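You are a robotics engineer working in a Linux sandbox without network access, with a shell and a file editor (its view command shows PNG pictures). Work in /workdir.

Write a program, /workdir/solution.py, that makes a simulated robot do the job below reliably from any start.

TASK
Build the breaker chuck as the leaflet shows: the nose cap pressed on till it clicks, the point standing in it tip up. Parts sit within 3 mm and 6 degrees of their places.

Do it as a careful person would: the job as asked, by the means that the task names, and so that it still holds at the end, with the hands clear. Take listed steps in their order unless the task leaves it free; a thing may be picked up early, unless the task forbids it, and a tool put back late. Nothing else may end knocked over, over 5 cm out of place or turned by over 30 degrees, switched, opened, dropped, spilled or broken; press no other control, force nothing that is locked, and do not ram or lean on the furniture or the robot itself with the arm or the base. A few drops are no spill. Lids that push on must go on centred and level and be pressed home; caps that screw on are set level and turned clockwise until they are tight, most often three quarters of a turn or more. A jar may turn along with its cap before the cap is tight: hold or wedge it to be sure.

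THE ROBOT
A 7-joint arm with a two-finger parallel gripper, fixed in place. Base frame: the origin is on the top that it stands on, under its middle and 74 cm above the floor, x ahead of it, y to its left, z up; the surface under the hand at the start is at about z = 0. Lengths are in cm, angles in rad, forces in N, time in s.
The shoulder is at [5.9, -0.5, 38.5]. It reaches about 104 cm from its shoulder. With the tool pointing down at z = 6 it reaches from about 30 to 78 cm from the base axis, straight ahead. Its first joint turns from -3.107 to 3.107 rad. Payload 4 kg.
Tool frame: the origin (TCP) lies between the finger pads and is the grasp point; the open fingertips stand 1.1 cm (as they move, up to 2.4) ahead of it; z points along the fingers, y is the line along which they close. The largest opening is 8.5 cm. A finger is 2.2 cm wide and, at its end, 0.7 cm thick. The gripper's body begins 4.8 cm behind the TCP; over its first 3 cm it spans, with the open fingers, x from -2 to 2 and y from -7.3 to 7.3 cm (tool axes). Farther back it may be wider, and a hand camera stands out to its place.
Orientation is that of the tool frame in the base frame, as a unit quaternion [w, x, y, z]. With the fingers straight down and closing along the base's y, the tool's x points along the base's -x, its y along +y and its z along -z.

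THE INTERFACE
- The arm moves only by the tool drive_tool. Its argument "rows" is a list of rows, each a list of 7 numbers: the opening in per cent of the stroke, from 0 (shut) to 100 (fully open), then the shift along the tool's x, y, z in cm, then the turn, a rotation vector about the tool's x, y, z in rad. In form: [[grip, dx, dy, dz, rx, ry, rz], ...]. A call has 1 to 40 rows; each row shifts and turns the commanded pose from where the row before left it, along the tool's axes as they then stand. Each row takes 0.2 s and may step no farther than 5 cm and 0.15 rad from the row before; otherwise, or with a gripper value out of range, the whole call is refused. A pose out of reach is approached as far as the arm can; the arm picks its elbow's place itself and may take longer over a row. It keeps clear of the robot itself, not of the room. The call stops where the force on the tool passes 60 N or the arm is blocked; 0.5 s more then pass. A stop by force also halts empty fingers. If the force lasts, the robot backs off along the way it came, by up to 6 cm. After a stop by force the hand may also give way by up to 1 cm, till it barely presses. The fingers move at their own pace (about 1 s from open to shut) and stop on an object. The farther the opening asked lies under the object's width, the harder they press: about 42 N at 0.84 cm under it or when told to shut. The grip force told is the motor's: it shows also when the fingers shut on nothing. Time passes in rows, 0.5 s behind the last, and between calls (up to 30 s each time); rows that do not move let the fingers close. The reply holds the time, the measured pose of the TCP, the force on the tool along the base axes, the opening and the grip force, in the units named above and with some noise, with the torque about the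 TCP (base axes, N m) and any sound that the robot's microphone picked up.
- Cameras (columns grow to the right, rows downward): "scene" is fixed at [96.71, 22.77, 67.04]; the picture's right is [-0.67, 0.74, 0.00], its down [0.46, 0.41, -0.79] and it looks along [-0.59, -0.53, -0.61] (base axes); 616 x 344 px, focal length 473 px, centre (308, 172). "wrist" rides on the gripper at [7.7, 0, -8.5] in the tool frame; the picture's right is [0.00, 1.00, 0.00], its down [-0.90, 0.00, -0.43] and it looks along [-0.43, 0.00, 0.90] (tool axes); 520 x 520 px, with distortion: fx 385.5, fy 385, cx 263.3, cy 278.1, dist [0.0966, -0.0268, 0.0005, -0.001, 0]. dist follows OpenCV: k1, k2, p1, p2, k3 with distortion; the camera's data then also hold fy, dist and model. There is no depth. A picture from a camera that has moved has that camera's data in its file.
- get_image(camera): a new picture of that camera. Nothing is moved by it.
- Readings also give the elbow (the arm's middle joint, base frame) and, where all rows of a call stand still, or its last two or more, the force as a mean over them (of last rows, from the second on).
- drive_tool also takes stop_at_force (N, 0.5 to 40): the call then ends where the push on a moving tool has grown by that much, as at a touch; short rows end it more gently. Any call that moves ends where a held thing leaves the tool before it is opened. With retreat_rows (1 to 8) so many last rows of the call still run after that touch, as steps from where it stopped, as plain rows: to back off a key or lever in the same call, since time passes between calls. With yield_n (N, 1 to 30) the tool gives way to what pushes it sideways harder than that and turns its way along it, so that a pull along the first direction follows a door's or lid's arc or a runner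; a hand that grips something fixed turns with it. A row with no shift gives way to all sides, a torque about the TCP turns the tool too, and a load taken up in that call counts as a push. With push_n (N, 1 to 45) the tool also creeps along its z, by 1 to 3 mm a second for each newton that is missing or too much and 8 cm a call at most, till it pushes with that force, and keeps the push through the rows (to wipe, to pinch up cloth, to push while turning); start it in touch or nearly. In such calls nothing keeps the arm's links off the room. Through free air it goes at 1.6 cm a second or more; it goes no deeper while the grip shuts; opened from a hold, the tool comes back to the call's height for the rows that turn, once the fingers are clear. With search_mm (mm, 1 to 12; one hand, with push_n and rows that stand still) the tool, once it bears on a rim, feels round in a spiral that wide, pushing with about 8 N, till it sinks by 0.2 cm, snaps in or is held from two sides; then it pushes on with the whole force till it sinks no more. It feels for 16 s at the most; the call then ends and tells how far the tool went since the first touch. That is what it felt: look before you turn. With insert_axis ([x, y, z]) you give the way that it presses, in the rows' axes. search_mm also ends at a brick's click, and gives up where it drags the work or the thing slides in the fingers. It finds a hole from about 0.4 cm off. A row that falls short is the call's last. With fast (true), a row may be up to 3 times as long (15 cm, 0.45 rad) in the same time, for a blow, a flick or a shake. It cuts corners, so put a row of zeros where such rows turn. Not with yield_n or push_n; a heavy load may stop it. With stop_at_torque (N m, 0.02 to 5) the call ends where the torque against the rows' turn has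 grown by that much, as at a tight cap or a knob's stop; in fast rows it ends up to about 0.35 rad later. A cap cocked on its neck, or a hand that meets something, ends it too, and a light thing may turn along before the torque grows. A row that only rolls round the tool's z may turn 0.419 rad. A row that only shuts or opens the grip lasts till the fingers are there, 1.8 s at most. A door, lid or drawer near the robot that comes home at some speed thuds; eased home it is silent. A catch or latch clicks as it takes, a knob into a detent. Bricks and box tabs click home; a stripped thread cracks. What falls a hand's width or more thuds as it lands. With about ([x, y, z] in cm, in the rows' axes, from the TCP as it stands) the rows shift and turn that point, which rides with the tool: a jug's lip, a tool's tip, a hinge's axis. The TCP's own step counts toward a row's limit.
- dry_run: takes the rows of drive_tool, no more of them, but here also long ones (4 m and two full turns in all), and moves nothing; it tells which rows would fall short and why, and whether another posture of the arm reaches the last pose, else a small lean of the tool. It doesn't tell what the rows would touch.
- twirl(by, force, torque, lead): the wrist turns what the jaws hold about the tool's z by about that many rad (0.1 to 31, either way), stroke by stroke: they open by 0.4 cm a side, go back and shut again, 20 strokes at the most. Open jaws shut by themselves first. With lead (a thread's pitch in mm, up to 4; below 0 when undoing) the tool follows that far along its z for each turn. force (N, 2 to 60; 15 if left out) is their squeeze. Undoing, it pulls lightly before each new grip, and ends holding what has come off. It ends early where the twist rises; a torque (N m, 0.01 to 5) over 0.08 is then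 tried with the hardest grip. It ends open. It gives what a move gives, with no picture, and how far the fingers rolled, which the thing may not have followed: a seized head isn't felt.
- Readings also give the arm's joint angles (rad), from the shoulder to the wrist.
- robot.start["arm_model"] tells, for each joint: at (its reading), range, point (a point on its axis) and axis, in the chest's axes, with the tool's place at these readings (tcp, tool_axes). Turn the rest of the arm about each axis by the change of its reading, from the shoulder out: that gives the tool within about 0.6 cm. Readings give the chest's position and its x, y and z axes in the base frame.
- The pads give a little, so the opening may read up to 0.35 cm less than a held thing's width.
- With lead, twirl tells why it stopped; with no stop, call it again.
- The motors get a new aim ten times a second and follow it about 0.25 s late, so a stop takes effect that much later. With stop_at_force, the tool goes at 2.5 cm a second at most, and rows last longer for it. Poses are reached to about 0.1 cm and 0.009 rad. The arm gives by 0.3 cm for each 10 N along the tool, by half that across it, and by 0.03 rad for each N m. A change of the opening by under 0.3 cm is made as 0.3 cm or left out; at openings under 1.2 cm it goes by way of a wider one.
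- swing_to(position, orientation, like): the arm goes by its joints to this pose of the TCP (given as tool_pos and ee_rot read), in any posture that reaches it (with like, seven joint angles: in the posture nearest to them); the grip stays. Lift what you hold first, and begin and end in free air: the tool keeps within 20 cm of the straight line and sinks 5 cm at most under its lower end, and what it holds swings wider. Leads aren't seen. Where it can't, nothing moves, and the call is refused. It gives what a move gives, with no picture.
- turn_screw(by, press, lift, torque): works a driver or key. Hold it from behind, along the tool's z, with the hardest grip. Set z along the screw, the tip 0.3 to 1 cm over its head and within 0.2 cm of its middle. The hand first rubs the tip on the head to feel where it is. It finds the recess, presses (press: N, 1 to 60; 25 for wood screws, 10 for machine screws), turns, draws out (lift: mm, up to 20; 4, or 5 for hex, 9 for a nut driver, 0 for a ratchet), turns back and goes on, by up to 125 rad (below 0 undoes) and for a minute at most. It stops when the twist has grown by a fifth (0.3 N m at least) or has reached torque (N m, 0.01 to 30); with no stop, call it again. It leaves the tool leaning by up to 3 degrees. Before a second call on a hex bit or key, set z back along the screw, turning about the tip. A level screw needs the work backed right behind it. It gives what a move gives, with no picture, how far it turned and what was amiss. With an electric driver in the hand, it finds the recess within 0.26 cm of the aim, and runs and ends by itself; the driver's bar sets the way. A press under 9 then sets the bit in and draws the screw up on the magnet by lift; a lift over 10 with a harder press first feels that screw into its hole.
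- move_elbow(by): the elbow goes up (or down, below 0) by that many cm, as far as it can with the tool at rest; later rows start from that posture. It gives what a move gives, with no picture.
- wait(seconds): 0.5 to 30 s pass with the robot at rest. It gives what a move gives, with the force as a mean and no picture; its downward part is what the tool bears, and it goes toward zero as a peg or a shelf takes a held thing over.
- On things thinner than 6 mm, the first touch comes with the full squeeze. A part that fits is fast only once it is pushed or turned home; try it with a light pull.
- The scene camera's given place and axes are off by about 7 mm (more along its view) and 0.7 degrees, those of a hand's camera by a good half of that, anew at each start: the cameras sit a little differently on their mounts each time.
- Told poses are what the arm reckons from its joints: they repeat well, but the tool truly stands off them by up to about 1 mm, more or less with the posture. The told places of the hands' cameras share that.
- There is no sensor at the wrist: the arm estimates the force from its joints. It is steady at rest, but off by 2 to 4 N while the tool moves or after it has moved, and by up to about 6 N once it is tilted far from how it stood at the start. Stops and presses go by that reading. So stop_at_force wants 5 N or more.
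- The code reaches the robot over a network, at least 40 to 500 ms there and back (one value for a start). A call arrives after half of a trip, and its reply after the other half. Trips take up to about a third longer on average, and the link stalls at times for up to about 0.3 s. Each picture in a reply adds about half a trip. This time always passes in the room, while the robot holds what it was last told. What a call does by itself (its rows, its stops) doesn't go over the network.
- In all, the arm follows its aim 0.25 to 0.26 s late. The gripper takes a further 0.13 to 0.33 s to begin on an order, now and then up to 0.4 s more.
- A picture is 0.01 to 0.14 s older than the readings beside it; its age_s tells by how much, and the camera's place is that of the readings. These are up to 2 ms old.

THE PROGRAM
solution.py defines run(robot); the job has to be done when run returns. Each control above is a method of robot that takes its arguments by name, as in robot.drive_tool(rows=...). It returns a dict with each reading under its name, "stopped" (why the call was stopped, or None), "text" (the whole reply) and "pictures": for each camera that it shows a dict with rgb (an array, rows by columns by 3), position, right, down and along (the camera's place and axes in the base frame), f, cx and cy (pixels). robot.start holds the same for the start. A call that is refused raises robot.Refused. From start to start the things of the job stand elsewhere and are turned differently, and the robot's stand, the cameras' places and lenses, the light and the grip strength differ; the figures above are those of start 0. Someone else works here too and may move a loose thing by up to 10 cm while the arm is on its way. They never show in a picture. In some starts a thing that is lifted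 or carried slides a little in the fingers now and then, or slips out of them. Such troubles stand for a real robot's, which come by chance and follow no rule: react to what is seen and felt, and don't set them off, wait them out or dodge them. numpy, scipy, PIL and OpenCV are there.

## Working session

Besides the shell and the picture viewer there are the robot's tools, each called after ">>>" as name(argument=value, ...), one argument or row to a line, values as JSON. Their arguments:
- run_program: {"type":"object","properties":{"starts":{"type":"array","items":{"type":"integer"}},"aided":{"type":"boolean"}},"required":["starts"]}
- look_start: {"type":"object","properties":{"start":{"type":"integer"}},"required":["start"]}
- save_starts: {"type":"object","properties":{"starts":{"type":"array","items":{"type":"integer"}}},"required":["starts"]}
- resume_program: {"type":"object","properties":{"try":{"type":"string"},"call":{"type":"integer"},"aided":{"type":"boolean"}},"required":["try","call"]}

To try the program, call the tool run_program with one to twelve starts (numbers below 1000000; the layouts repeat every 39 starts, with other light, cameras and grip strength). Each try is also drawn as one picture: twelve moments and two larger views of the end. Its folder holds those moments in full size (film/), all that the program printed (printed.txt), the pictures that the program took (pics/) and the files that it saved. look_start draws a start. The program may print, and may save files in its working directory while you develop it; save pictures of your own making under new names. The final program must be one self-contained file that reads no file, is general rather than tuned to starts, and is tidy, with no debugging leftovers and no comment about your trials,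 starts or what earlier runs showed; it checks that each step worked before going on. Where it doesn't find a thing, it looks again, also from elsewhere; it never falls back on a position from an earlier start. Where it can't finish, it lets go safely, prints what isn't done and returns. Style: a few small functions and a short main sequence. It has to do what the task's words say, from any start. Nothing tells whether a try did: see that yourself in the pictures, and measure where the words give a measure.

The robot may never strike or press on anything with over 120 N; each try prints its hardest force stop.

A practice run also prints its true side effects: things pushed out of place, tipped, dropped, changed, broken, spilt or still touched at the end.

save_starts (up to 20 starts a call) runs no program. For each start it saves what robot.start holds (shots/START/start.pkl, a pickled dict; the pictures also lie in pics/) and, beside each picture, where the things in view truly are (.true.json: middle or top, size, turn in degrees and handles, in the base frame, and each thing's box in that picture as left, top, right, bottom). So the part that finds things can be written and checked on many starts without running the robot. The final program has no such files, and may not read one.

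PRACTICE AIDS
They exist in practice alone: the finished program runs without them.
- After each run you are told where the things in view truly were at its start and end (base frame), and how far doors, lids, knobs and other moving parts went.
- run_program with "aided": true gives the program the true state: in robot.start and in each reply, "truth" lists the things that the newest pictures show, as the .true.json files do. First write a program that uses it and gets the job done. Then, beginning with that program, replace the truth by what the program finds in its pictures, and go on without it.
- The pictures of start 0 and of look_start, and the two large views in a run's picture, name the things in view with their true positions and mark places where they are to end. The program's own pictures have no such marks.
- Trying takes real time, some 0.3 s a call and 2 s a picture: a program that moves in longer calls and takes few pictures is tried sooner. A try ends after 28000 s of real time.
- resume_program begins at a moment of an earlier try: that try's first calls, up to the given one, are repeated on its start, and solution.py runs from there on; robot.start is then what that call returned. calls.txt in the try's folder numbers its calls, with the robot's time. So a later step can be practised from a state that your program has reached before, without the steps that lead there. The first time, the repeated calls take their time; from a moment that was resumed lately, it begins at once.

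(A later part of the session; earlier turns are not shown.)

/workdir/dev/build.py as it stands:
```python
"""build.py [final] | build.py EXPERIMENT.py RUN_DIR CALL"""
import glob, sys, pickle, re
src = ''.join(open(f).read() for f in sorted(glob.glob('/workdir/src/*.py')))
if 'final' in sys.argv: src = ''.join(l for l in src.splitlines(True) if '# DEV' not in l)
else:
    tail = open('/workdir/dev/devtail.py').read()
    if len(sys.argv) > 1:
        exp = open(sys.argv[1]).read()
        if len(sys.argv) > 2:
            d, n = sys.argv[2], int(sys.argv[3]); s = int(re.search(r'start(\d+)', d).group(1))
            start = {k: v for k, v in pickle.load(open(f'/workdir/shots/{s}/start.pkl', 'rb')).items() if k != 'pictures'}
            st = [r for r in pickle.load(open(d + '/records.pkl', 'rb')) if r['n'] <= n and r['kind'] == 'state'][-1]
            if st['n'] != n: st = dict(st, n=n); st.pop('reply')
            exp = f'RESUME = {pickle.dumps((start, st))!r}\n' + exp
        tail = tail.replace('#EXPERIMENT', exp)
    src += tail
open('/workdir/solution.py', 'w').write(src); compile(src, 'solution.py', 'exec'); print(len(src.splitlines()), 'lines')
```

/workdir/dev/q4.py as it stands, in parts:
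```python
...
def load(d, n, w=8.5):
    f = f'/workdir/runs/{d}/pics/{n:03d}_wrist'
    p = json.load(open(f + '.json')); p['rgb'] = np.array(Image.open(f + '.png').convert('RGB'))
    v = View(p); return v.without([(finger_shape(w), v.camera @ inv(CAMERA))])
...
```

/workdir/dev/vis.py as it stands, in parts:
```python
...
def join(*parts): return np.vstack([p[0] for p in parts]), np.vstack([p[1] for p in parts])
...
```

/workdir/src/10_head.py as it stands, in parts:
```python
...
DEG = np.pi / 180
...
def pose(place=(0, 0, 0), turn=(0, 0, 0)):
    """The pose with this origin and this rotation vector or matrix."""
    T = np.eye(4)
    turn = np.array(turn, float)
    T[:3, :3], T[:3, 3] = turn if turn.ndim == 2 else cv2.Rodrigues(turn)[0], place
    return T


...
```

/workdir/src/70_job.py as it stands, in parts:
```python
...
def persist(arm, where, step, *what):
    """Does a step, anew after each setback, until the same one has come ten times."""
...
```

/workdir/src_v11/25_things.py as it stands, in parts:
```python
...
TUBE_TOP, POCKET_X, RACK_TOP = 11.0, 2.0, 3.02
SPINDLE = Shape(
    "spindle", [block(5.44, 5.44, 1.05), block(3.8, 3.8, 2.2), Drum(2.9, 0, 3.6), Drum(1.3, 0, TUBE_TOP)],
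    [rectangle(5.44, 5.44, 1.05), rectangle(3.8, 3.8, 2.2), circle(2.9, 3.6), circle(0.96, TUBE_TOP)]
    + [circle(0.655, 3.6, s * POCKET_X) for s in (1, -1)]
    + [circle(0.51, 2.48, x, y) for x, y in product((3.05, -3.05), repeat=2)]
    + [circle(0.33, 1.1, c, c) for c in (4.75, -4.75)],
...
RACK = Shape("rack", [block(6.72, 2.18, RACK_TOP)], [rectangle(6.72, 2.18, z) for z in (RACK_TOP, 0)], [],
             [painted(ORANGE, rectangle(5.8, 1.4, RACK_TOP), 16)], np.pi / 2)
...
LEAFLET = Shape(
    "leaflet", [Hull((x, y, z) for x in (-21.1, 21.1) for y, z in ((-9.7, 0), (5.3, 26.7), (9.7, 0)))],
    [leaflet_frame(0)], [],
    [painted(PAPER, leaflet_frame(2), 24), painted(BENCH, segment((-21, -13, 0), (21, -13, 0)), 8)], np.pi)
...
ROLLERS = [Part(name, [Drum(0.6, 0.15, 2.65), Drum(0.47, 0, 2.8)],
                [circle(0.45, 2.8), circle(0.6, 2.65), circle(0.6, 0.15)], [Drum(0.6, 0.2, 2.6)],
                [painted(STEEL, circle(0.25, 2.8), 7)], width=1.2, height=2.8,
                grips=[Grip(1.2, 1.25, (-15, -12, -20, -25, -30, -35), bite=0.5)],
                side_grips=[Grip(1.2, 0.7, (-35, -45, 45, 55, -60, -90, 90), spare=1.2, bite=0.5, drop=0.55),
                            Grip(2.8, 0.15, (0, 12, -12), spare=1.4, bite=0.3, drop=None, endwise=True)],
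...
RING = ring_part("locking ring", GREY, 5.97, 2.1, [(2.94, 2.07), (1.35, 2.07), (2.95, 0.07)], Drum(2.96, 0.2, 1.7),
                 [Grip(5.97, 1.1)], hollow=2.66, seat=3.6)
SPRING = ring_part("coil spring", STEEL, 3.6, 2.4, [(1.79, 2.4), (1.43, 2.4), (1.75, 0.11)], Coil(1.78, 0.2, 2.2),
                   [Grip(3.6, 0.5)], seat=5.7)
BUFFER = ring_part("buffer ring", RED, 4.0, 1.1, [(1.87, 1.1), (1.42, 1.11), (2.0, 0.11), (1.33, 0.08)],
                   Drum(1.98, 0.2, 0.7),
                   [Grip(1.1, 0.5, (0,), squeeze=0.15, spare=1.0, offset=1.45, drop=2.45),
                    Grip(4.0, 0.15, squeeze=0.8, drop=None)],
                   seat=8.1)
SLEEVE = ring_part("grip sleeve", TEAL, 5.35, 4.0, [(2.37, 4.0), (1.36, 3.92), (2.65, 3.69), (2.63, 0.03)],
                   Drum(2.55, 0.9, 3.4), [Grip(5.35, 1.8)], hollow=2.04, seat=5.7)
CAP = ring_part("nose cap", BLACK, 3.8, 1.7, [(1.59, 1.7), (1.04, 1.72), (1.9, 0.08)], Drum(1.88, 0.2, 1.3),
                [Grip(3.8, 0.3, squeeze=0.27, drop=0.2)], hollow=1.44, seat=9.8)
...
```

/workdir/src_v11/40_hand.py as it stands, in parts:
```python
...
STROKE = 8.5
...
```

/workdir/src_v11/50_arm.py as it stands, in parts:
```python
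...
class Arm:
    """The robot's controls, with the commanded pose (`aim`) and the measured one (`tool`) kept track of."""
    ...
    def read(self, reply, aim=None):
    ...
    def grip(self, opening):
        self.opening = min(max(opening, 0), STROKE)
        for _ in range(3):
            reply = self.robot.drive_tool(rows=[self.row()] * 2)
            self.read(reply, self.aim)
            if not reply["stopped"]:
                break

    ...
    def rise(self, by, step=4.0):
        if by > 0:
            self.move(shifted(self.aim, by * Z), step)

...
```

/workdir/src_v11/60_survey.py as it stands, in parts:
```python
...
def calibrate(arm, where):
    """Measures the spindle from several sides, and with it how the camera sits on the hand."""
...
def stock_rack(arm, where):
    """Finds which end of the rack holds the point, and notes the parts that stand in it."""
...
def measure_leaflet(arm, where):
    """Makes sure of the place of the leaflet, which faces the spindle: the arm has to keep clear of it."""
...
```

```bash
cd /workdir && ls runs | tail -15; sed -n 180,215p runs/055_start259/calls.txt | cut -c1-200; cat runs/055_start259/printed.txt; cat dev/devtail.py
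```

```text
052_start250
052_start251
054_start244
055_start252
055_start253
055_start254
055_start255
055_start256
055_start257
055_start258
055_start259
055_start260
055_start261
055_start262
055_start263
180 449.1 s swing_to
181 449.4 s get_image
182 450.9 s drive_tool
183 453.9 s drive_tool
184 456.1 s drive_tool
185 458.1 s drive_tool
186 460.1 s drive_tool
187 461.5 s drive_tool
188 461.8 s get_image
189 466.1 s swing_to
190 468.8 s swing_to
191 470.0 s drive_tool
192 470.2 s get_image
193 473.0 s drive_tool
194 476.3 s swing_to
195 479.4 s swing_to
196 479.7 s get_image
197 483.6 s swing_to
198 486.8 s swing_to
199 487.1 s get_image
200 492.2 s swing_to
201 496.8 s swing_to
202 498.1 s swing_to
203 498.5 s get_image
204 502.2 s drive_tool
205 506.2 s swing_to
206 510.0 s swing_to
207 510.4 s get_image
208 512.6 s drive_tool
209 514.5 s drive_tool
210 518.5 s swing_to
211 522.3 s swing_to
212 526.1 s swing_to
213 526.4 s get_image
214 529.0 s swing_to
215 529.3 s get_image
Trying again: the second locking roller slipped in the fingers.
Trying again: the fingers missed the second locking roller.
Trying again: the second locking roller slipped in the fingers.
Trying again: the fingers can't get round the second locking roller.
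Trying again: the fingers can't get round the second locking roller.
Trying again: the fingers can't get round the second locking roller.
Trying again: the fingers can't get round the second locking roller.
Trying again: the fingers can't get round the second locking roller.
Trying again: the second locking roller slipped in the fingers.
Stopped: the second locking roller slipped in the fingers. Not done: second locking roller, locking ring, coil spring, buffer ring, grip sleeve, nose cap, point.


def lean(T):
    return np.arccos(np.clip(T[2, 2], -1, 1))


def wrap(angle):
    return (angle + np.pi) % (2 * np.pi) - np.pi


np.set_printoptions(precision=2, suppress=True, linewidth=250)
_N = [0]; _LOG = []; ECHO = False
def note(*a, level=0):
    s = ' '.join(str(round(float(x), 2) if isinstance(x, (float, np.floating)) else np.array(x) if isinstance(x, list) and x and isinstance(x[0], (float, np.floating)) else x) for x in a)
    if level <= 1: _LOG.append(f'[{_N[0]}] {s}')
    if level < 0 or ECHO and level < 1: print(f'[{_N[0]}] {s}', flush=True)
_T = [[]]; _R = []
def record(kind, **kw): _R.append(dict(kind=kind, n=_N[0], truth=_T[0], **kw))
def state(arm, where, label):
    record('state', label=label, where={k.name: v.copy() for k, v in where.items()}, mount=arm.mount, opening=arm.opening, aim=arm.aim, tool=arm.tool, width=arm.width, reply={k: v for k, v in arm.reply.items() if k not in ('pictures', 'truth')})
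def truth(arm, part):
    key = {'point': 'breaker point'}.get(part.name, ' '.join(part.name.split()[-2:]))
    ts = [t for t in _T[0] if key in t['name']]
    if not ts: return ''
    t = min(ts, key=lambda t: np.linalg.norm(np.array(t['centre']) - arm.tool[:3, 3]))
    return f"TRUE {t['centre']} tilt {t['tilt']} in tool {apply(inv(arm.tool), t['centre'])}"
class _Spy:
    def __init__(s, r): s.r = r; s.start = r.start; s.Refused = r.Refused
    def __getattr__(s, k):
        def f(**kw):
            o = getattr(s.r, k)(**kw); _N[0] += 1
            if 'truth' in o: _T[0] = o['truth']
            if o.get('heard'): note('HEARD', o['heard'])
            if o.get('stopped'): note('STOP', o['stopped'][:110], level=1)
            return o
        return f
def resumed(robot):
    import pickle
    start, st = pickle.loads(RESUME)
    _N[0] = st['n']; robot.start = start
    arm = Arm(robot); arm.mount, arm.opening = st['mount'], st.get('opening', st['width'])
    arm.read(st['reply'], st['aim']) if 'reply' in st else arm.read(robot.wait(seconds=.5))
    things = {t.name: t for t in [SPINDLE, RACK, LEAFLET, *STEPS]}
    return arm, {things[k]: v for k, v in st['where'].items()}, st
#EXPERIMENT
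_run = run
def run(robot):
    import traceback, time, pickle
    t = time.process_time()
    try: _run(_Spy(robot))
    except Exception: note(traceback.format_exc(), level=-1)
    pickle.dump(_R, open('records.pkl', 'wb')); open('log.txt', 'w').write('\n'.join(_LOG) + '\n')
    print('calls', _N[0], 'cpu', round(time.process_time() - t))
```

```bash
cd /workdir && cat src/50_arm.py src/60_survey.py
```

```text
# ---------------------------------------------------------------- moving the arm

class Setback(Exception):
    """A step did not work."""


@dataclass
class Held:
    """A part with its grip and its pose in the tool's frame; the camera sees it `bias` away from there."""
    part: Part
    grip: Grip
    pose: np.ndarray
    bias: np.ndarray = field(default_factory=lambda: np.zeros(3))

    def tool_at(self, T):
        """The tool's pose when the part has pose T."""
        return T @ inv(self.pose)

    def balls(self):
        """Balls that fill the part, like those of the hand."""
        width, height = self.part.width, self.part.height
        n = int(np.ceil(height / width))
        centres = apply(self.pose, np.outer((np.arange(n) + 0.5) * height / n, Z))
        return np.c_[centres, np.tile([np.hypot(width, height / n) / 2, 3], (n, 1))]


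def obstacles(where, *but):
    """The (shape, pose) pairs that the arm has to keep clear of."""
    things = [(thing, T) for thing, T in where.items() if thing not in but] + [(STAND, UPRIGHT)]
    if RACK not in where or LEAFLET not in where:
        return things + [(UNSEEN, UPRIGHT)]
    behind = apply(inv(where[RACK]), where[LEAFLET][:3, 3])[1] > 0
    return things + [(WALL, where[RACK] @ pose(turn=(0 if behind else np.pi) * Z))]


def room_at(where, places):
    """How far each place is from the nearest thing."""
    return np.min([shape.distance(apply(inv(T), places)) for shape, T in obstacles(where)], axis=0)


class Arm:
    """The robot's controls, with the commanded pose (`aim`) and the measured one (`tool`) kept track of."""

    def __init__(self, robot):
        self.robot, self.model = robot, Kinematics(robot.start)
        self.mount, self.opening, self.held, self.heard, self.offsets = CAMERA, STROKE, None, "", []
        self.read(robot.start)

    def read(self, reply, aim=None):
        w, x, y, z = reply["ee_rot"]
        self.tool = pose(reply["tool_pos"], Rotation.from_quat([x, y, z, w]).as_matrix())
        self.joints, self.width = np.array(reply["joint angles"]), reply["grip_width"]
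        self.heard += str(reply.get("heard") or "")
        self.aim = self.tool if aim is None or apart(aim, self.tool) > 1.5 else aim
        self.reply = reply  # DEV
        if self.held and "left the tool" in str(reply.get("stopped")):
            raise Setback(f"the {self.held.part.name} slipped in the fingers")

    def row(self, shift=(0, 0, 0), turn=(0, 0, 0)):
        return [float(v) for v in (100 * min(self.opening / STROKE, 1), *shift, *turn)]

    def grip(self, opening):
        self.opening = min(max(opening, 0), STROKE)
        for _ in range(3):
            reply = self.robot.drive_tool(rows=[self.row()] * 2)
            self.read(reply, self.aim)
            if not reply["stopped"]:
                break

    def let_go(self, opening):
        self.held = None
        self.grip(opening)

    def move(self, goal, step=4.0, force=None):
        """Goes straight to the goal, `step` in each row. False if a touch or a block stopped it."""
        start, way, turn = self.aim, goal[:3, 3] - self.aim[:3, 3], turn_between(self.aim, goal)
        n = int(min(40, 1 + max(np.linalg.norm(way) / step, np.linalg.norm(turn) / 0.08)))
        rows = [self.row(way / n @ (start @ pose(turn=turn * i / n))[:3, :3], turn / n) for i in range(n)]
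        reply = self.robot.drive_tool(rows=rows, **({"stop_at_force": force} if force else {}))
        done = 1.0
        if reply["stopped"]:
            done = (np.array(reply["tool_pos"]) - start[:3, 3]) @ way / (way @ way + 1e-9)
        self.read(reply, shifted(start @ pose(turn=done * turn), done * way))
        return not reply["stopped"]

    def rise(self, by, step=4.0):
        if by > 0:
            self.move(shifted(self.aim, by * Z), step)

    def swing(self, posture, goal):
        x, y, z, w = Rotation.from_matrix(goal[:3, :3]).as_quat().tolist()
        try:
            reply = self.robot.swing_to(position=goal[:3, 3].tolist(), orientation=[w, x, y, z],
                                        like=posture.tolist())
            self.read(reply, goal)
        except self.robot.Refused:
            note("REFUSED", self.joints, posture, level=-1)  # DEV
            self.move(goal, force=15)
        if apart(self.tool, goal) > 1.5 or np.linalg.norm(turn_between(self.tool, goal)) > 0.15:
            raise Setback("the arm was stopped on its way")

    def travel(self, goal, where):
        """Goes to the goal by the joints, lifting the arm at the shoulder as far as the things call for."""
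        end, balls = self.model.solve(goal[None])[0], hand_balls(self.width)
        balls = np.vstack([balls, self.held.balls()]) if self.held else balls
        lift, routes = np.array([0, -1, 0, 0, 0, 0.5 * (abs(end[5]) < 1.4), 0]), []
        for a, b in product((0, 0.06, 0.15, 0.3, 0.5, 0.8), repeat=2):
            stops = np.array([self.joints, self.joints + a * lift, end + b * lift, end])
            stops = stops.clip(*self.model.limits.T)
            path = np.vstack([np.linspace(p, q, n + 1)[1:] for p, q, n in zip(stops, stops[1:], (6, 30, 6))])
            costs = self.model.crowding(path, balls, obstacles(where))
            routes.append((costs.max() + costs.mean() + 1.5 * (a + b), stops))
        cost, stops = min(routes, key=lambda route: route[0])
        if not np.isfinite(cost + end.sum()):
            raise Setback("there is no free way")
        postures = [q for a, b in zip(stops, stops[1:])
                    for q in np.linspace(a, b, 1 + int(np.ceil(np.abs(b - a).max() / 1.3)))[1:]]
        note("travel", goal[:3, 3], "cost", cost, "lifts", stops[0, 1] - stops[1, 1], stops[3, 1] - stops[2, 1], len(postures), "q", end)  # DEV
        for q in postures[:-1]:
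            self.swing(q, self.model.forward(q[None])[0][0])
        self.swing(end, goal)

    def look(self):
        """A wrist picture. The camera's told pose, less its steady offset, is the finest reading of the tool's."""
        view = View(self.robot.get_image(camera="wrist")["pictures"]["wrist"])
        told = view.camera @ inv(CAMERA)
        self.offsets.append(self.tool[:3, 3] - told[:3, 3])
        self.tool = shifted(told, np.median(self.offsets, axis=0))
        view.camera = self.tool @ self.mount
        return view.without([(finger_shape(self.width), self.tool)])

    def overlook(self):
        return View(self.robot.get_image(camera="scene")["pictures"]["scene"])


# ---------------------------------------------------------------- looking round

YAWS = np.arange(-180, 180, 15) * DEG
SURE, LIKELY, POSSIBLE = 0.58, 0.45, 0.35       # merits of a find
WORKSPACE = np.array([40, 10]), 70      # middle and radius of a disc that covers the bench before the robot


def look_at(arm, where, place, distance, slant=0.0, sides=(0.0,)):
    """A wrist picture of the place from about this distance, slanting by this angle to one of these sides."""
    options = np.array(list(product(YAWS, np.arange(-25, 70, 10) * DEG, (1, 1.2))))
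    tools = np.array([pose(place) @ tool_turn(a, t) @ pose(-apply(CAMERA, k * distance * Z))
                      for a, t, k in options])
    wanted = np.array([np.cos(slant) * Z + np.sin(slant) * level(side) for side in sides])
    cost = arm.model.cost(tools, [0], hand_balls(STROKE), obstacles(where))
    cost += 12 * (1 - (-(tools @ CAMERA)[:, :3, 2] @ wanted.T).max(1)) + 0.5 * options[:, 1] ** 2 + 3 * options[:, 2]
    if not np.isfinite(cost.min()):
        raise Setback("there is no place to look from")
    note("look", place, options[cost.argmin()] / [DEG, DEG, 1], cost.min() - 3)  # DEV
    if arm.opening < STROKE:
        arm.grip(STROKE)
    arm.travel(tools[cost.argmin()], where)
    return arm.look()


def flanking(T, turn=0.0):
    """The two directions square to a pose's x axis, turned by this angle."""
    return heading(T[:3, 1]) + turn + np.array([0, np.pi])


def alone(view, where, thing):
    """The view without all the other things, but for those that the thing may stand on or before."""
    but = [thing, UNSEEN] + [RACK] * (thing in (*ROLLERS, POINT)) + [WALL] * (thing is LEAFLET)
    return view.without([(other, T) for other, T in obstacles(where) if other not in but], 2)


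def find_anywhere(view, where, thing, strayed=False):
    """The best find near the spindle; what is farther is another workplace's. A strayed part may lie any way up."""
    near, radius = WORKSPACE if thing is SPINDLE else (where[SPINDLE][:3, 3], 60 if strayed else 44)
    rests = thing.rests if strayed else [UPRIGHT]
    found = best_of(find(alone(view, where, thing), thing, near, radius, rest) for rest in rests)
    note("spot", thing.name, found.merit, *([found.pose[:3, 3], lean(found.pose) / DEG] if found.merit else []), level=1)  # DEV
    return Find(found.merit + 0.15 * (thing is SPINDLE), found.pose)


def loose(where):
    """The parts that stand upright on the bench."""
    return [part for part in STEPS if part in where and where[part][2, 3] < 0.1]


def spot(view, where, things):
    """Brings what is known of these upright things up to date with the picture."""
    for thing in things:
        known, clear = thing in where, alone(view, where, thing)
        if not known or in_sight(clear, thing, where[thing]):
            found = find(clear, thing, where[thing][:3, 3], 6) if known else find_anywhere(view, where, thing)
            note("refresh", thing.name, found.merit, *([found.pose[:3, 3], found.pose[:3, 3] - where[thing][:3, 3], 0] if known and found.merit else []), level=1 if known else 2)  # DEV
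            if found.merit > (LIKELY if known and thing is SPINDLE else SURE):
                where[thing] = found.pose


def outlooks(arm, where):
    """Pictures of what is under the hand, then of the whole bench."""
    if SPINDLE in where:
        middle = where[SPINDLE][:3, 3]
        places = [middle + r * level(a * DEG) for r, n in ((14, 3), (28, 6)) for a in np.arange(n) * 360 / n]
    else:
        places = [arm.model.foot + 45 * level(a * DEG) for a in (30, 0, -30, 60, 90, -65)]
    for i, place in enumerate([arm.tool[:3, 3] * [1, 1, 0], *places]):
        with suppress(Setback):
            view = look_at(arm, where, place, 50 if i else 40)
            spot(view, where, loose(where))
            yield view
        if i % 4 == 1:
            yield arm.overlook()


def could_rest(where, part, T):
    """A roller that leans has to have something to lean on."""
    leans = part in ROLLERS and 0.1 < T[2, 2] < 0.9
    return not leans or room_at(where, apply(T, np.outer([0.75, 1], part.height * Z))).min() < 0.9


def inspect(arm, where, part, T):
    """Looks closely from two sides at what may be the part at this pose. Returns the find."""
    views = []
    for side in heading(T[:3, 2]) + np.array([0, np.pi]):
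        with suppress(Setback):
            view = look_at(arm, {**where, part: T}, part.middle(T), 17 + 2 * part.size, 28 * DEG, [side])
            views.append(alone(view, where, part))
    found = best_of(f for f in identify(views, part, part.middle(T)) if could_rest(where, part, f.pose))
    record("inspect", part=part.name, where={k.name: v for k, v in where.items()}, T=T, views=[(v.camera, np.packbits(v.blind)) for v in views])  # DEV
    note("inspect", part.name, found.merit, *([part.middle(found.pose), lean(found.pose) / DEG] if found.merit else []), truth(arm, part)[:34])  # DEV
    return found


def leads(arm, where, thing):
    """Finds worth following up: the clear ones as the hand looks round, then the best of the doubtful ones."""
    followed, doubtful = [], []
    for view in outlooks(arm, where):
        found = find_anywhere(view.without(followed, 4), where, thing, strayed=thing in STEPS)
        if found.merit > SURE:
            followed.append((thing, found.pose))
            yield found
        elif found.merit > POSSIBLE:
            doubtful.append(found)
    for found in sorted(doubtful, key=lambda found: -found.merit)[:6]:
        if all(apart(found.pose, T) > 4 for _, T in followed):
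            followed.append((thing, found.pose))
            yield found


def search(arm, where, thing):
    """Looks from place to place until the thing is found and noted. False if it isn't."""
    best = best_of([])
    for found in leads(arm, where, thing):
        best = best_of([best, inspect(arm, where, thing, found.pose) if thing in STEPS else found])
        if best.merit > SURE:
            break
    if best.merit > LIKELY:
        where[thing] = best.pose
    return thing in where


def spindle_in(view, T, span):
    """The spindle's pose as this picture shows it, the pockets' direction included."""
    fits = [fit(view, SPINDLE, T @ pose(turn=a * Z), span) for a in (0, np.pi / 2)]
    return max(fits, key=lambda F: edge_match(view, SPINDLE, F))


def calibrate(arm, where):
    """Measures the spindle from several sides, and with it how the camera sits on the hand."""
    outward, sightings = heading(where[SPINDLE][:3, 3] - arm.model.foot), []
    for side, slant, distance in ((0, 0, 28), (-100, 25, 25), (0, 40, 22), (100, 25, 25)):
        view = look_at(arm, where, where[SPINDLE][:3, 3] + 4 * Z, distance, slant * DEG, [outward + side * DEG])
        T = spindle_in(view, where[SPINDLE], [1.4, 1.4, 0.4, 0.008, 0.008, 0.04])
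        note("calib", T[:3, 3], heading(T[:3, 0]) / DEG, edge_match(view, SPINDLE, T))  # DEV
        if edge_match(view, SPINDLE, T) > 0.45:
            sightings.append((view, T, arm.tool))
    if len(sightings) < 3:
        del where[SPINDLE]
        raise Setback("the spindle can't be measured")
    marks = np.vstack([rectangle(4.5, 4.5, 1.5)[::6, :3], circle(1, TUBE_TOP)[::6, :3], circle(2, 3.6)[::6, :3]])
    first = sightings[0][1]
    flip = [pose(turn=np.pi / 2 * round(turn_between(T, first)[2] / (np.pi / 2)) * Z) for _, T, _ in sightings]
    pixels = [view.project(apply(T @ F, marks)) for (view, T, _), F in zip(sightings, flip)]

    def misses(x):
        for view, _, tool in sightings:
            view.camera = tool @ CAMERA @ pose(x[:3], x[3:6])
        P = apply(pose([x[6], x[7], 0], x[8] * Z), marks)
        found = [view.project(P) - uv for (view, _, _), uv in zip(sightings, pixels)]
        return np.r_[np.ravel(found) / 2, x[:3] / 0.4, x[3:6] / 0.008]

    x = least_squares(misses, np.r_[np.zeros(6), first[:2, 3], heading(first[:3, 0])], x_scale="jac").x
    note("mount", x[:3], x[3:6] / DEG, "spindle", x[6:8], x[8] / DEG, "rms px", 2 * misses(x)[:-6].std())  # DEV
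    arm.mount = CAMERA @ pose(x[:3], x[3:6])
    turns = [pose([x[6], x[7], 0], (x[8] + a) * Z) for a in (0, np.pi / 2)]
    where[SPINDLE] = max(turns, key=lambda T: sum(edge_match(view, SPINDLE, T) for view, _, _ in sightings))
    note("pockets", [sum(edge_match(view, SPINDLE, T) for view, _, _ in sightings) for T in turns])  # DEV


def stock_rack(arm, where):
    """Finds which end of the rack holds the point, and notes the parts that stand in it."""
    for turn in (0, 0.8, -0.8):
        view = look_at(arm, where, where[RACK][:3, 3] + 6 * Z, 38, 25 * DEG, flanking(where[RACK], turn))
        rack = find(view, RACK, where[RACK][:3, 3], 7)
        if rack.merit < LIKELY:
            continue
        ends = [rack.pose @ pose(turn=a * Z) for a in (0, np.pi)]
        merits = [merit(view, POINT, fit(view, POINT, T @ pose(POINT.in_rack), [0.4, 0.4, 0, 0, 0, 0])) for T in ends]
        note("rack ends", merits, rack.merit, rack.pose[:3, 3] - where[RACK][:3, 3])  # DEV
        if max(merits) > min(merits) + 0.15:
            where[RACK] = ends[np.argmax(merits)]
            where.update({part: where[RACK] @ pose(part.in_rack) for part in STEPS if part.in_rack})
            return
    del where[RACK]
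    raise Setback("the point isn't seen in the rack")


def measure_leaflet(arm, where):
    """Makes sure of the place of the leaflet, which faces the spindle: the arm has to keep clear of it."""
    T = where[LEAFLET]
    view = look_at(arm, where, apply(T, [0, -6, 8]), 55, 25 * DEG, [heading(-T[:3, 1])])
    clear = alone(view, where, LEAFLET)
    finds = nudged(clear, LEAFLET, T, 3), find(clear, LEAFLET, T[:3, 3], 14)
    found = best_of(f for f in finds if f.merit and apply(inv(f.pose), where[SPINDLE][:3, 3])[1] < 0)
    note("leaflet", found.merit, *([found.pose[:3, 3], found.pose[:3, 3] - T[:3, 3], turn_between(T, found.pose)[2] / DEG] if found.merit else []))  # DEV
    if found.merit < POSSIBLE:
        del where[LEAFLET]
        raise Setback("the leaflet isn't where it was thought to be")
    where[LEAFLET] = found.pose
    spot(view, where, loose(where))


def survey(arm, where):
    """Finds everything on the bench and measures the spindle closely."""
    parts = [BUFFER, SLEEVE, SPRING, RING, CAP]
    if not where:
        view = View(arm.robot.start["pictures"]["scene"])
        spot(view, where, [SPINDLE])
        spot(view, where, [RACK, LEAFLET, *parts] if SPINDLE in where else [])
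    arm.rise(43 - arm.aim[2, 3])
    for thing in (SPINDLE, RACK, LEAFLET):
        if thing not in where and not search(arm, where, thing):
            raise Setback(f"the {thing.name} is nowhere to be seen")
        if thing is SPINDLE:
            # the scene camera errs for all things much as it does for the spindle
            view, before = look_at(arm, where, where[SPINDLE][:3, 3], 55), dict(where)
            spot(view, where, [SPINDLE])
            error = before[SPINDLE][:3, 3] - where[SPINDLE][:3, 3]
            where.update({other: shifted(T, -error) for other, T in before.items() if other is not SPINDLE})
            spot(view, where, [RACK, LEAFLET, *parts])
    stock_rack(arm, where)
    calibrate(arm, where)
    measure_leaflet(arm, where)
    for part in parts:
        if part not in where:
            search(arm, where, part)
```

```bash
cd /workdir && python - <<'E'
import pickle
start = {k: v for k, v in pickle.load(open('shots/259/start.pkl','rb')).items() if k != 'pictures'}
exp = f'START = {pickle.dumps(start)!r}\n' + '''
def run(robot):
    import pickle
    robot.start = pickle.loads(START)
    arm = Arm(robot); arm.read(robot.wait(seconds=.5)); arm.grip(STROKE)
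    where = {SPINDLE: pose([49.6, 21.8, 0], -126 * DEG * Z), RACK: pose([63.9, 34.9, 0], -126 * DEG * Z), LEAFLET: pose([75.0, 8.8, 0], -110 * DEG * Z)}
    arm.rise(43 - arm.aim[2, 3]); stock_rack(arm, where); calibrate(arm, where); measure_leaflet(arm, where)
    where[RING] = pose([51.7, -18.4, 0]); where[SLEEVE] = pose([42.2, -10.6, 0]); where[SPRING] = pose([39.4, 3.8, 0]); where[BUFFER] = pose([39.6, 28.2, 0]); where[CAP] = pose([52.8, 32.7, 0])
    del where[ROLLERS[0]], where[ROLLERS[1]]
    ps = [where[SPINDLE] @ pose(turn=a * Z) @ pose([POCKET_X, 0, ROLLERS[0].seat]) for a in (0, np.pi)]
    where[ROLLERS[0]] = min(ps, key=lambda T: np.linalg.norm(T[:2, 3] - [50.8, 23.5]))
    try:
        persist(arm, where, install, ROLLERS[1]); print('seated')
    except Setback as s:
        print('GAVE UP', s)
    print('\\n'.join(l[:150] for l in _LOG if any(k in l for k in ('inspect', 'plan', 'close', 'gripped', 'roll', 'push', 'check', 'set down', 'SETBACK'))))
'''
open('dev/x14.py','w').write(exp)
E
python dev/build.py dev/x14.py; cat shots/259/pics/*scene.true.json | python -c "
import json,sys
d=json.load(sys.stdin)
for t in (d if isinstance(d,list) else d.get('things',d)): print(t['name'], t.get('centre'), t.get('turn'))" 2>&1 | head -20
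```

```text
1625 lines
locking roller [63.8, 34.7, 3.4] None
locking roller [61.4, 31.3, 3.4] None
locking ring [51.7, -18.4, 1.1] None
coil spring [39.4, 3.8, 1.2] None
buffer ring [39.6, 28.2, 0.6] None
grip sleeve [42.2, -10.6, 2.0] None
short breaker point [66.5, 38.4, 8.4] None
rubber nose cap [52.8, 32.7, 0.9] None
chuck leaflet [75.0, 8.8, 13.3] None
```

>>> resume_program(
  try="055_start259",
  call=193,
  aided=true,
)

```text
start 259: the program ran to its end; ended at 742 s after 116 calls; force stops 0; side effects: none; picture: runs/057_start259/film.png
truly, at the start (base frame, cm): locking roller middle [63.8, 34.7, 3.4], turned -126.0 degrees; locking roller middle [61.4, 31.3, 3.4], turned -126.0 degrees; locking ring middle [51.7, -18.4, 1.1], turned 120.0 degrees; coil spring middle [39.4, 3.8, 1.2], turned -20.0 degrees; buffer ring middle [39.6, 28.2, 0.6], turned -40.0 degrees; grip sleeve middle [42.2, -10.6, 2.0], turned -30.0 degrees; short breaker point middle [66.5, 38.4, 8.4], turned -126.0 degrees; rubber nose cap middle [52.8, 32.7, 0.9], turned -67.0 degrees; chuck leaflet middle [75.0, 8.8, 13.3], turned -110.0 degrees
truly, at the end (base frame, cm): locking roller middle [48.4, 20.3, 3.8], turned 150.0 degrees; locking roller middle [50.8, 23.5, 3.8], turned 43.0 degrees; locking ring middle [51.7, -18.4, 1.1], turned 120.0 degrees; coil spring middle [39.4, 3.8, 1.2], turned -20.0 degrees; buffer ring middle [39.6, 28.2, 0.6], turned -40.0 degrees; grip sleeve middle [42.2, -10.6, 2.0], turned -30.0 degrees; short breaker point middle [66.5, 38.4, 8.4], turned -126.0 degrees; rubber nose cap middle [45.6, 43.7, 0.9], turned -53.0 degrees; chuck leaflet middle [75.0, 8.8, 13.3], turned -110.0 degrees
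[46] SETBACK the fingers can't get round the second locking roller TRUE [50.5, 30.8, 0.6] tilt 90 in tool [-10.67  10.81   9.46]
Trying again: the fingers can't get round the second locking roller.
[59] SETBACK the second locking roller slipped in the fingers TRUE [50.8, 23.5, 3.8] tilt 0 in tool [ 1.16 -6.66 13.99]
Trying again: the second locking roller slipped in the fingers.
seated
[24] spot second locking roller 0.58 [50.44 32.18  0.6 ] 90.0
[31] inspect second locking roller 0.6 [50.53 30.66  0.6 ] 90.0 TRUE [50.5, 30.8, 0.6] tilt 90 in 
[31] plan nose cap [52.84 32.71 -0.  ] lean 0.0 cost 0.45 tilt 12.0 yaw 45.0
[34] close nose cap 0.84 [52.79 32.78 -0.  ] 0.0 [0.84 0.46 0.38 0.63]
[34] plan nose cap [52.79 32.78 -0.  ] lean 0.0 cost 0.25 tilt 12.0 yaw 45.0
[39] gripped 3.6 2.3 off [-0.05 -0.02 -0.09]
[42] set down [45.47 43.85  0.  ] 0.0 0.15
[46] SETBACK the fingers can't get round the second locking roller TRUE [50.5, 30.8, 0.6] tilt 90 in tool [-10.67  10.81   9.46]
[47] plan second locking roller [50.35 32.05  0.6 ] lean 90.0 cost 14.68 tilt 55.0 yaw 97.19
[50] close second locking roller 0.86 [50.28 31.74  0.6 ] 90.0 [0.33 0.86]
[50] plan second locking roller [50.28 31.74  0.6 ] lean 90.0 cost 15.34 tilt 55.0 yaw 100.16
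[54] gripped 1.19 39.2 off [-0.08 -0.02  0.15]
[59] SETBACK the second locking roller slipped in the fingers TRUE [50.8, 23.5, 3.8] tilt 0 in tool [ 1.16 -6.66 13.99]
[64] spot second locking roller 0.75 [60.46 21.18  0.6 ] 90.0
[70] inspect second locking roller 0.77 [61.26 22.25  0.6 ] 90.0 TRUE [61.2, 22.1, 0.6] tilt 90 in 
[70] plan second locking roller [60.4  21.14  0.6 ] lean 90.0 cost 17.84 tilt 55.0 yaw -127.6
[74] close second locking roller 0.97 [60.64 21.39  0.6 ] 90.0 [0.37 0.96]
[74] plan second locking roller [60.64 21.39  0.6 ] lean 90.0 cost 17.4 tilt 55.0 yaw -128.62
[78] gripped 1.16 35.1 off [ 0.05 -0.04  0.02]
[81] set down [31.99 45.03  0.  ] 0.0 1.38
[88] plan second locking roller [31.99 45.03  0.  ] lean 0.0 cost 12.69 tilt 15.0 yaw 60.0
[93] close second locking roller 0.59 [31.95 44.96 -0.  ] 0.0 [0.59 0.16]
[93] plan second locking roller [31.95 44.96 -0.  ] lean 0.0 cost 12.01 tilt 15.0 yaw 60.0
[97] gripped 1.19 39.7 off [ 0.02 -0.01 -0.  ]
[109] push [-0.03 -0.06 -0.07] [-0.9 -0.3  2.4] 1.19 True
[116] check second locking roller 0.67 [0.54]
calls 116 cpu 16
```

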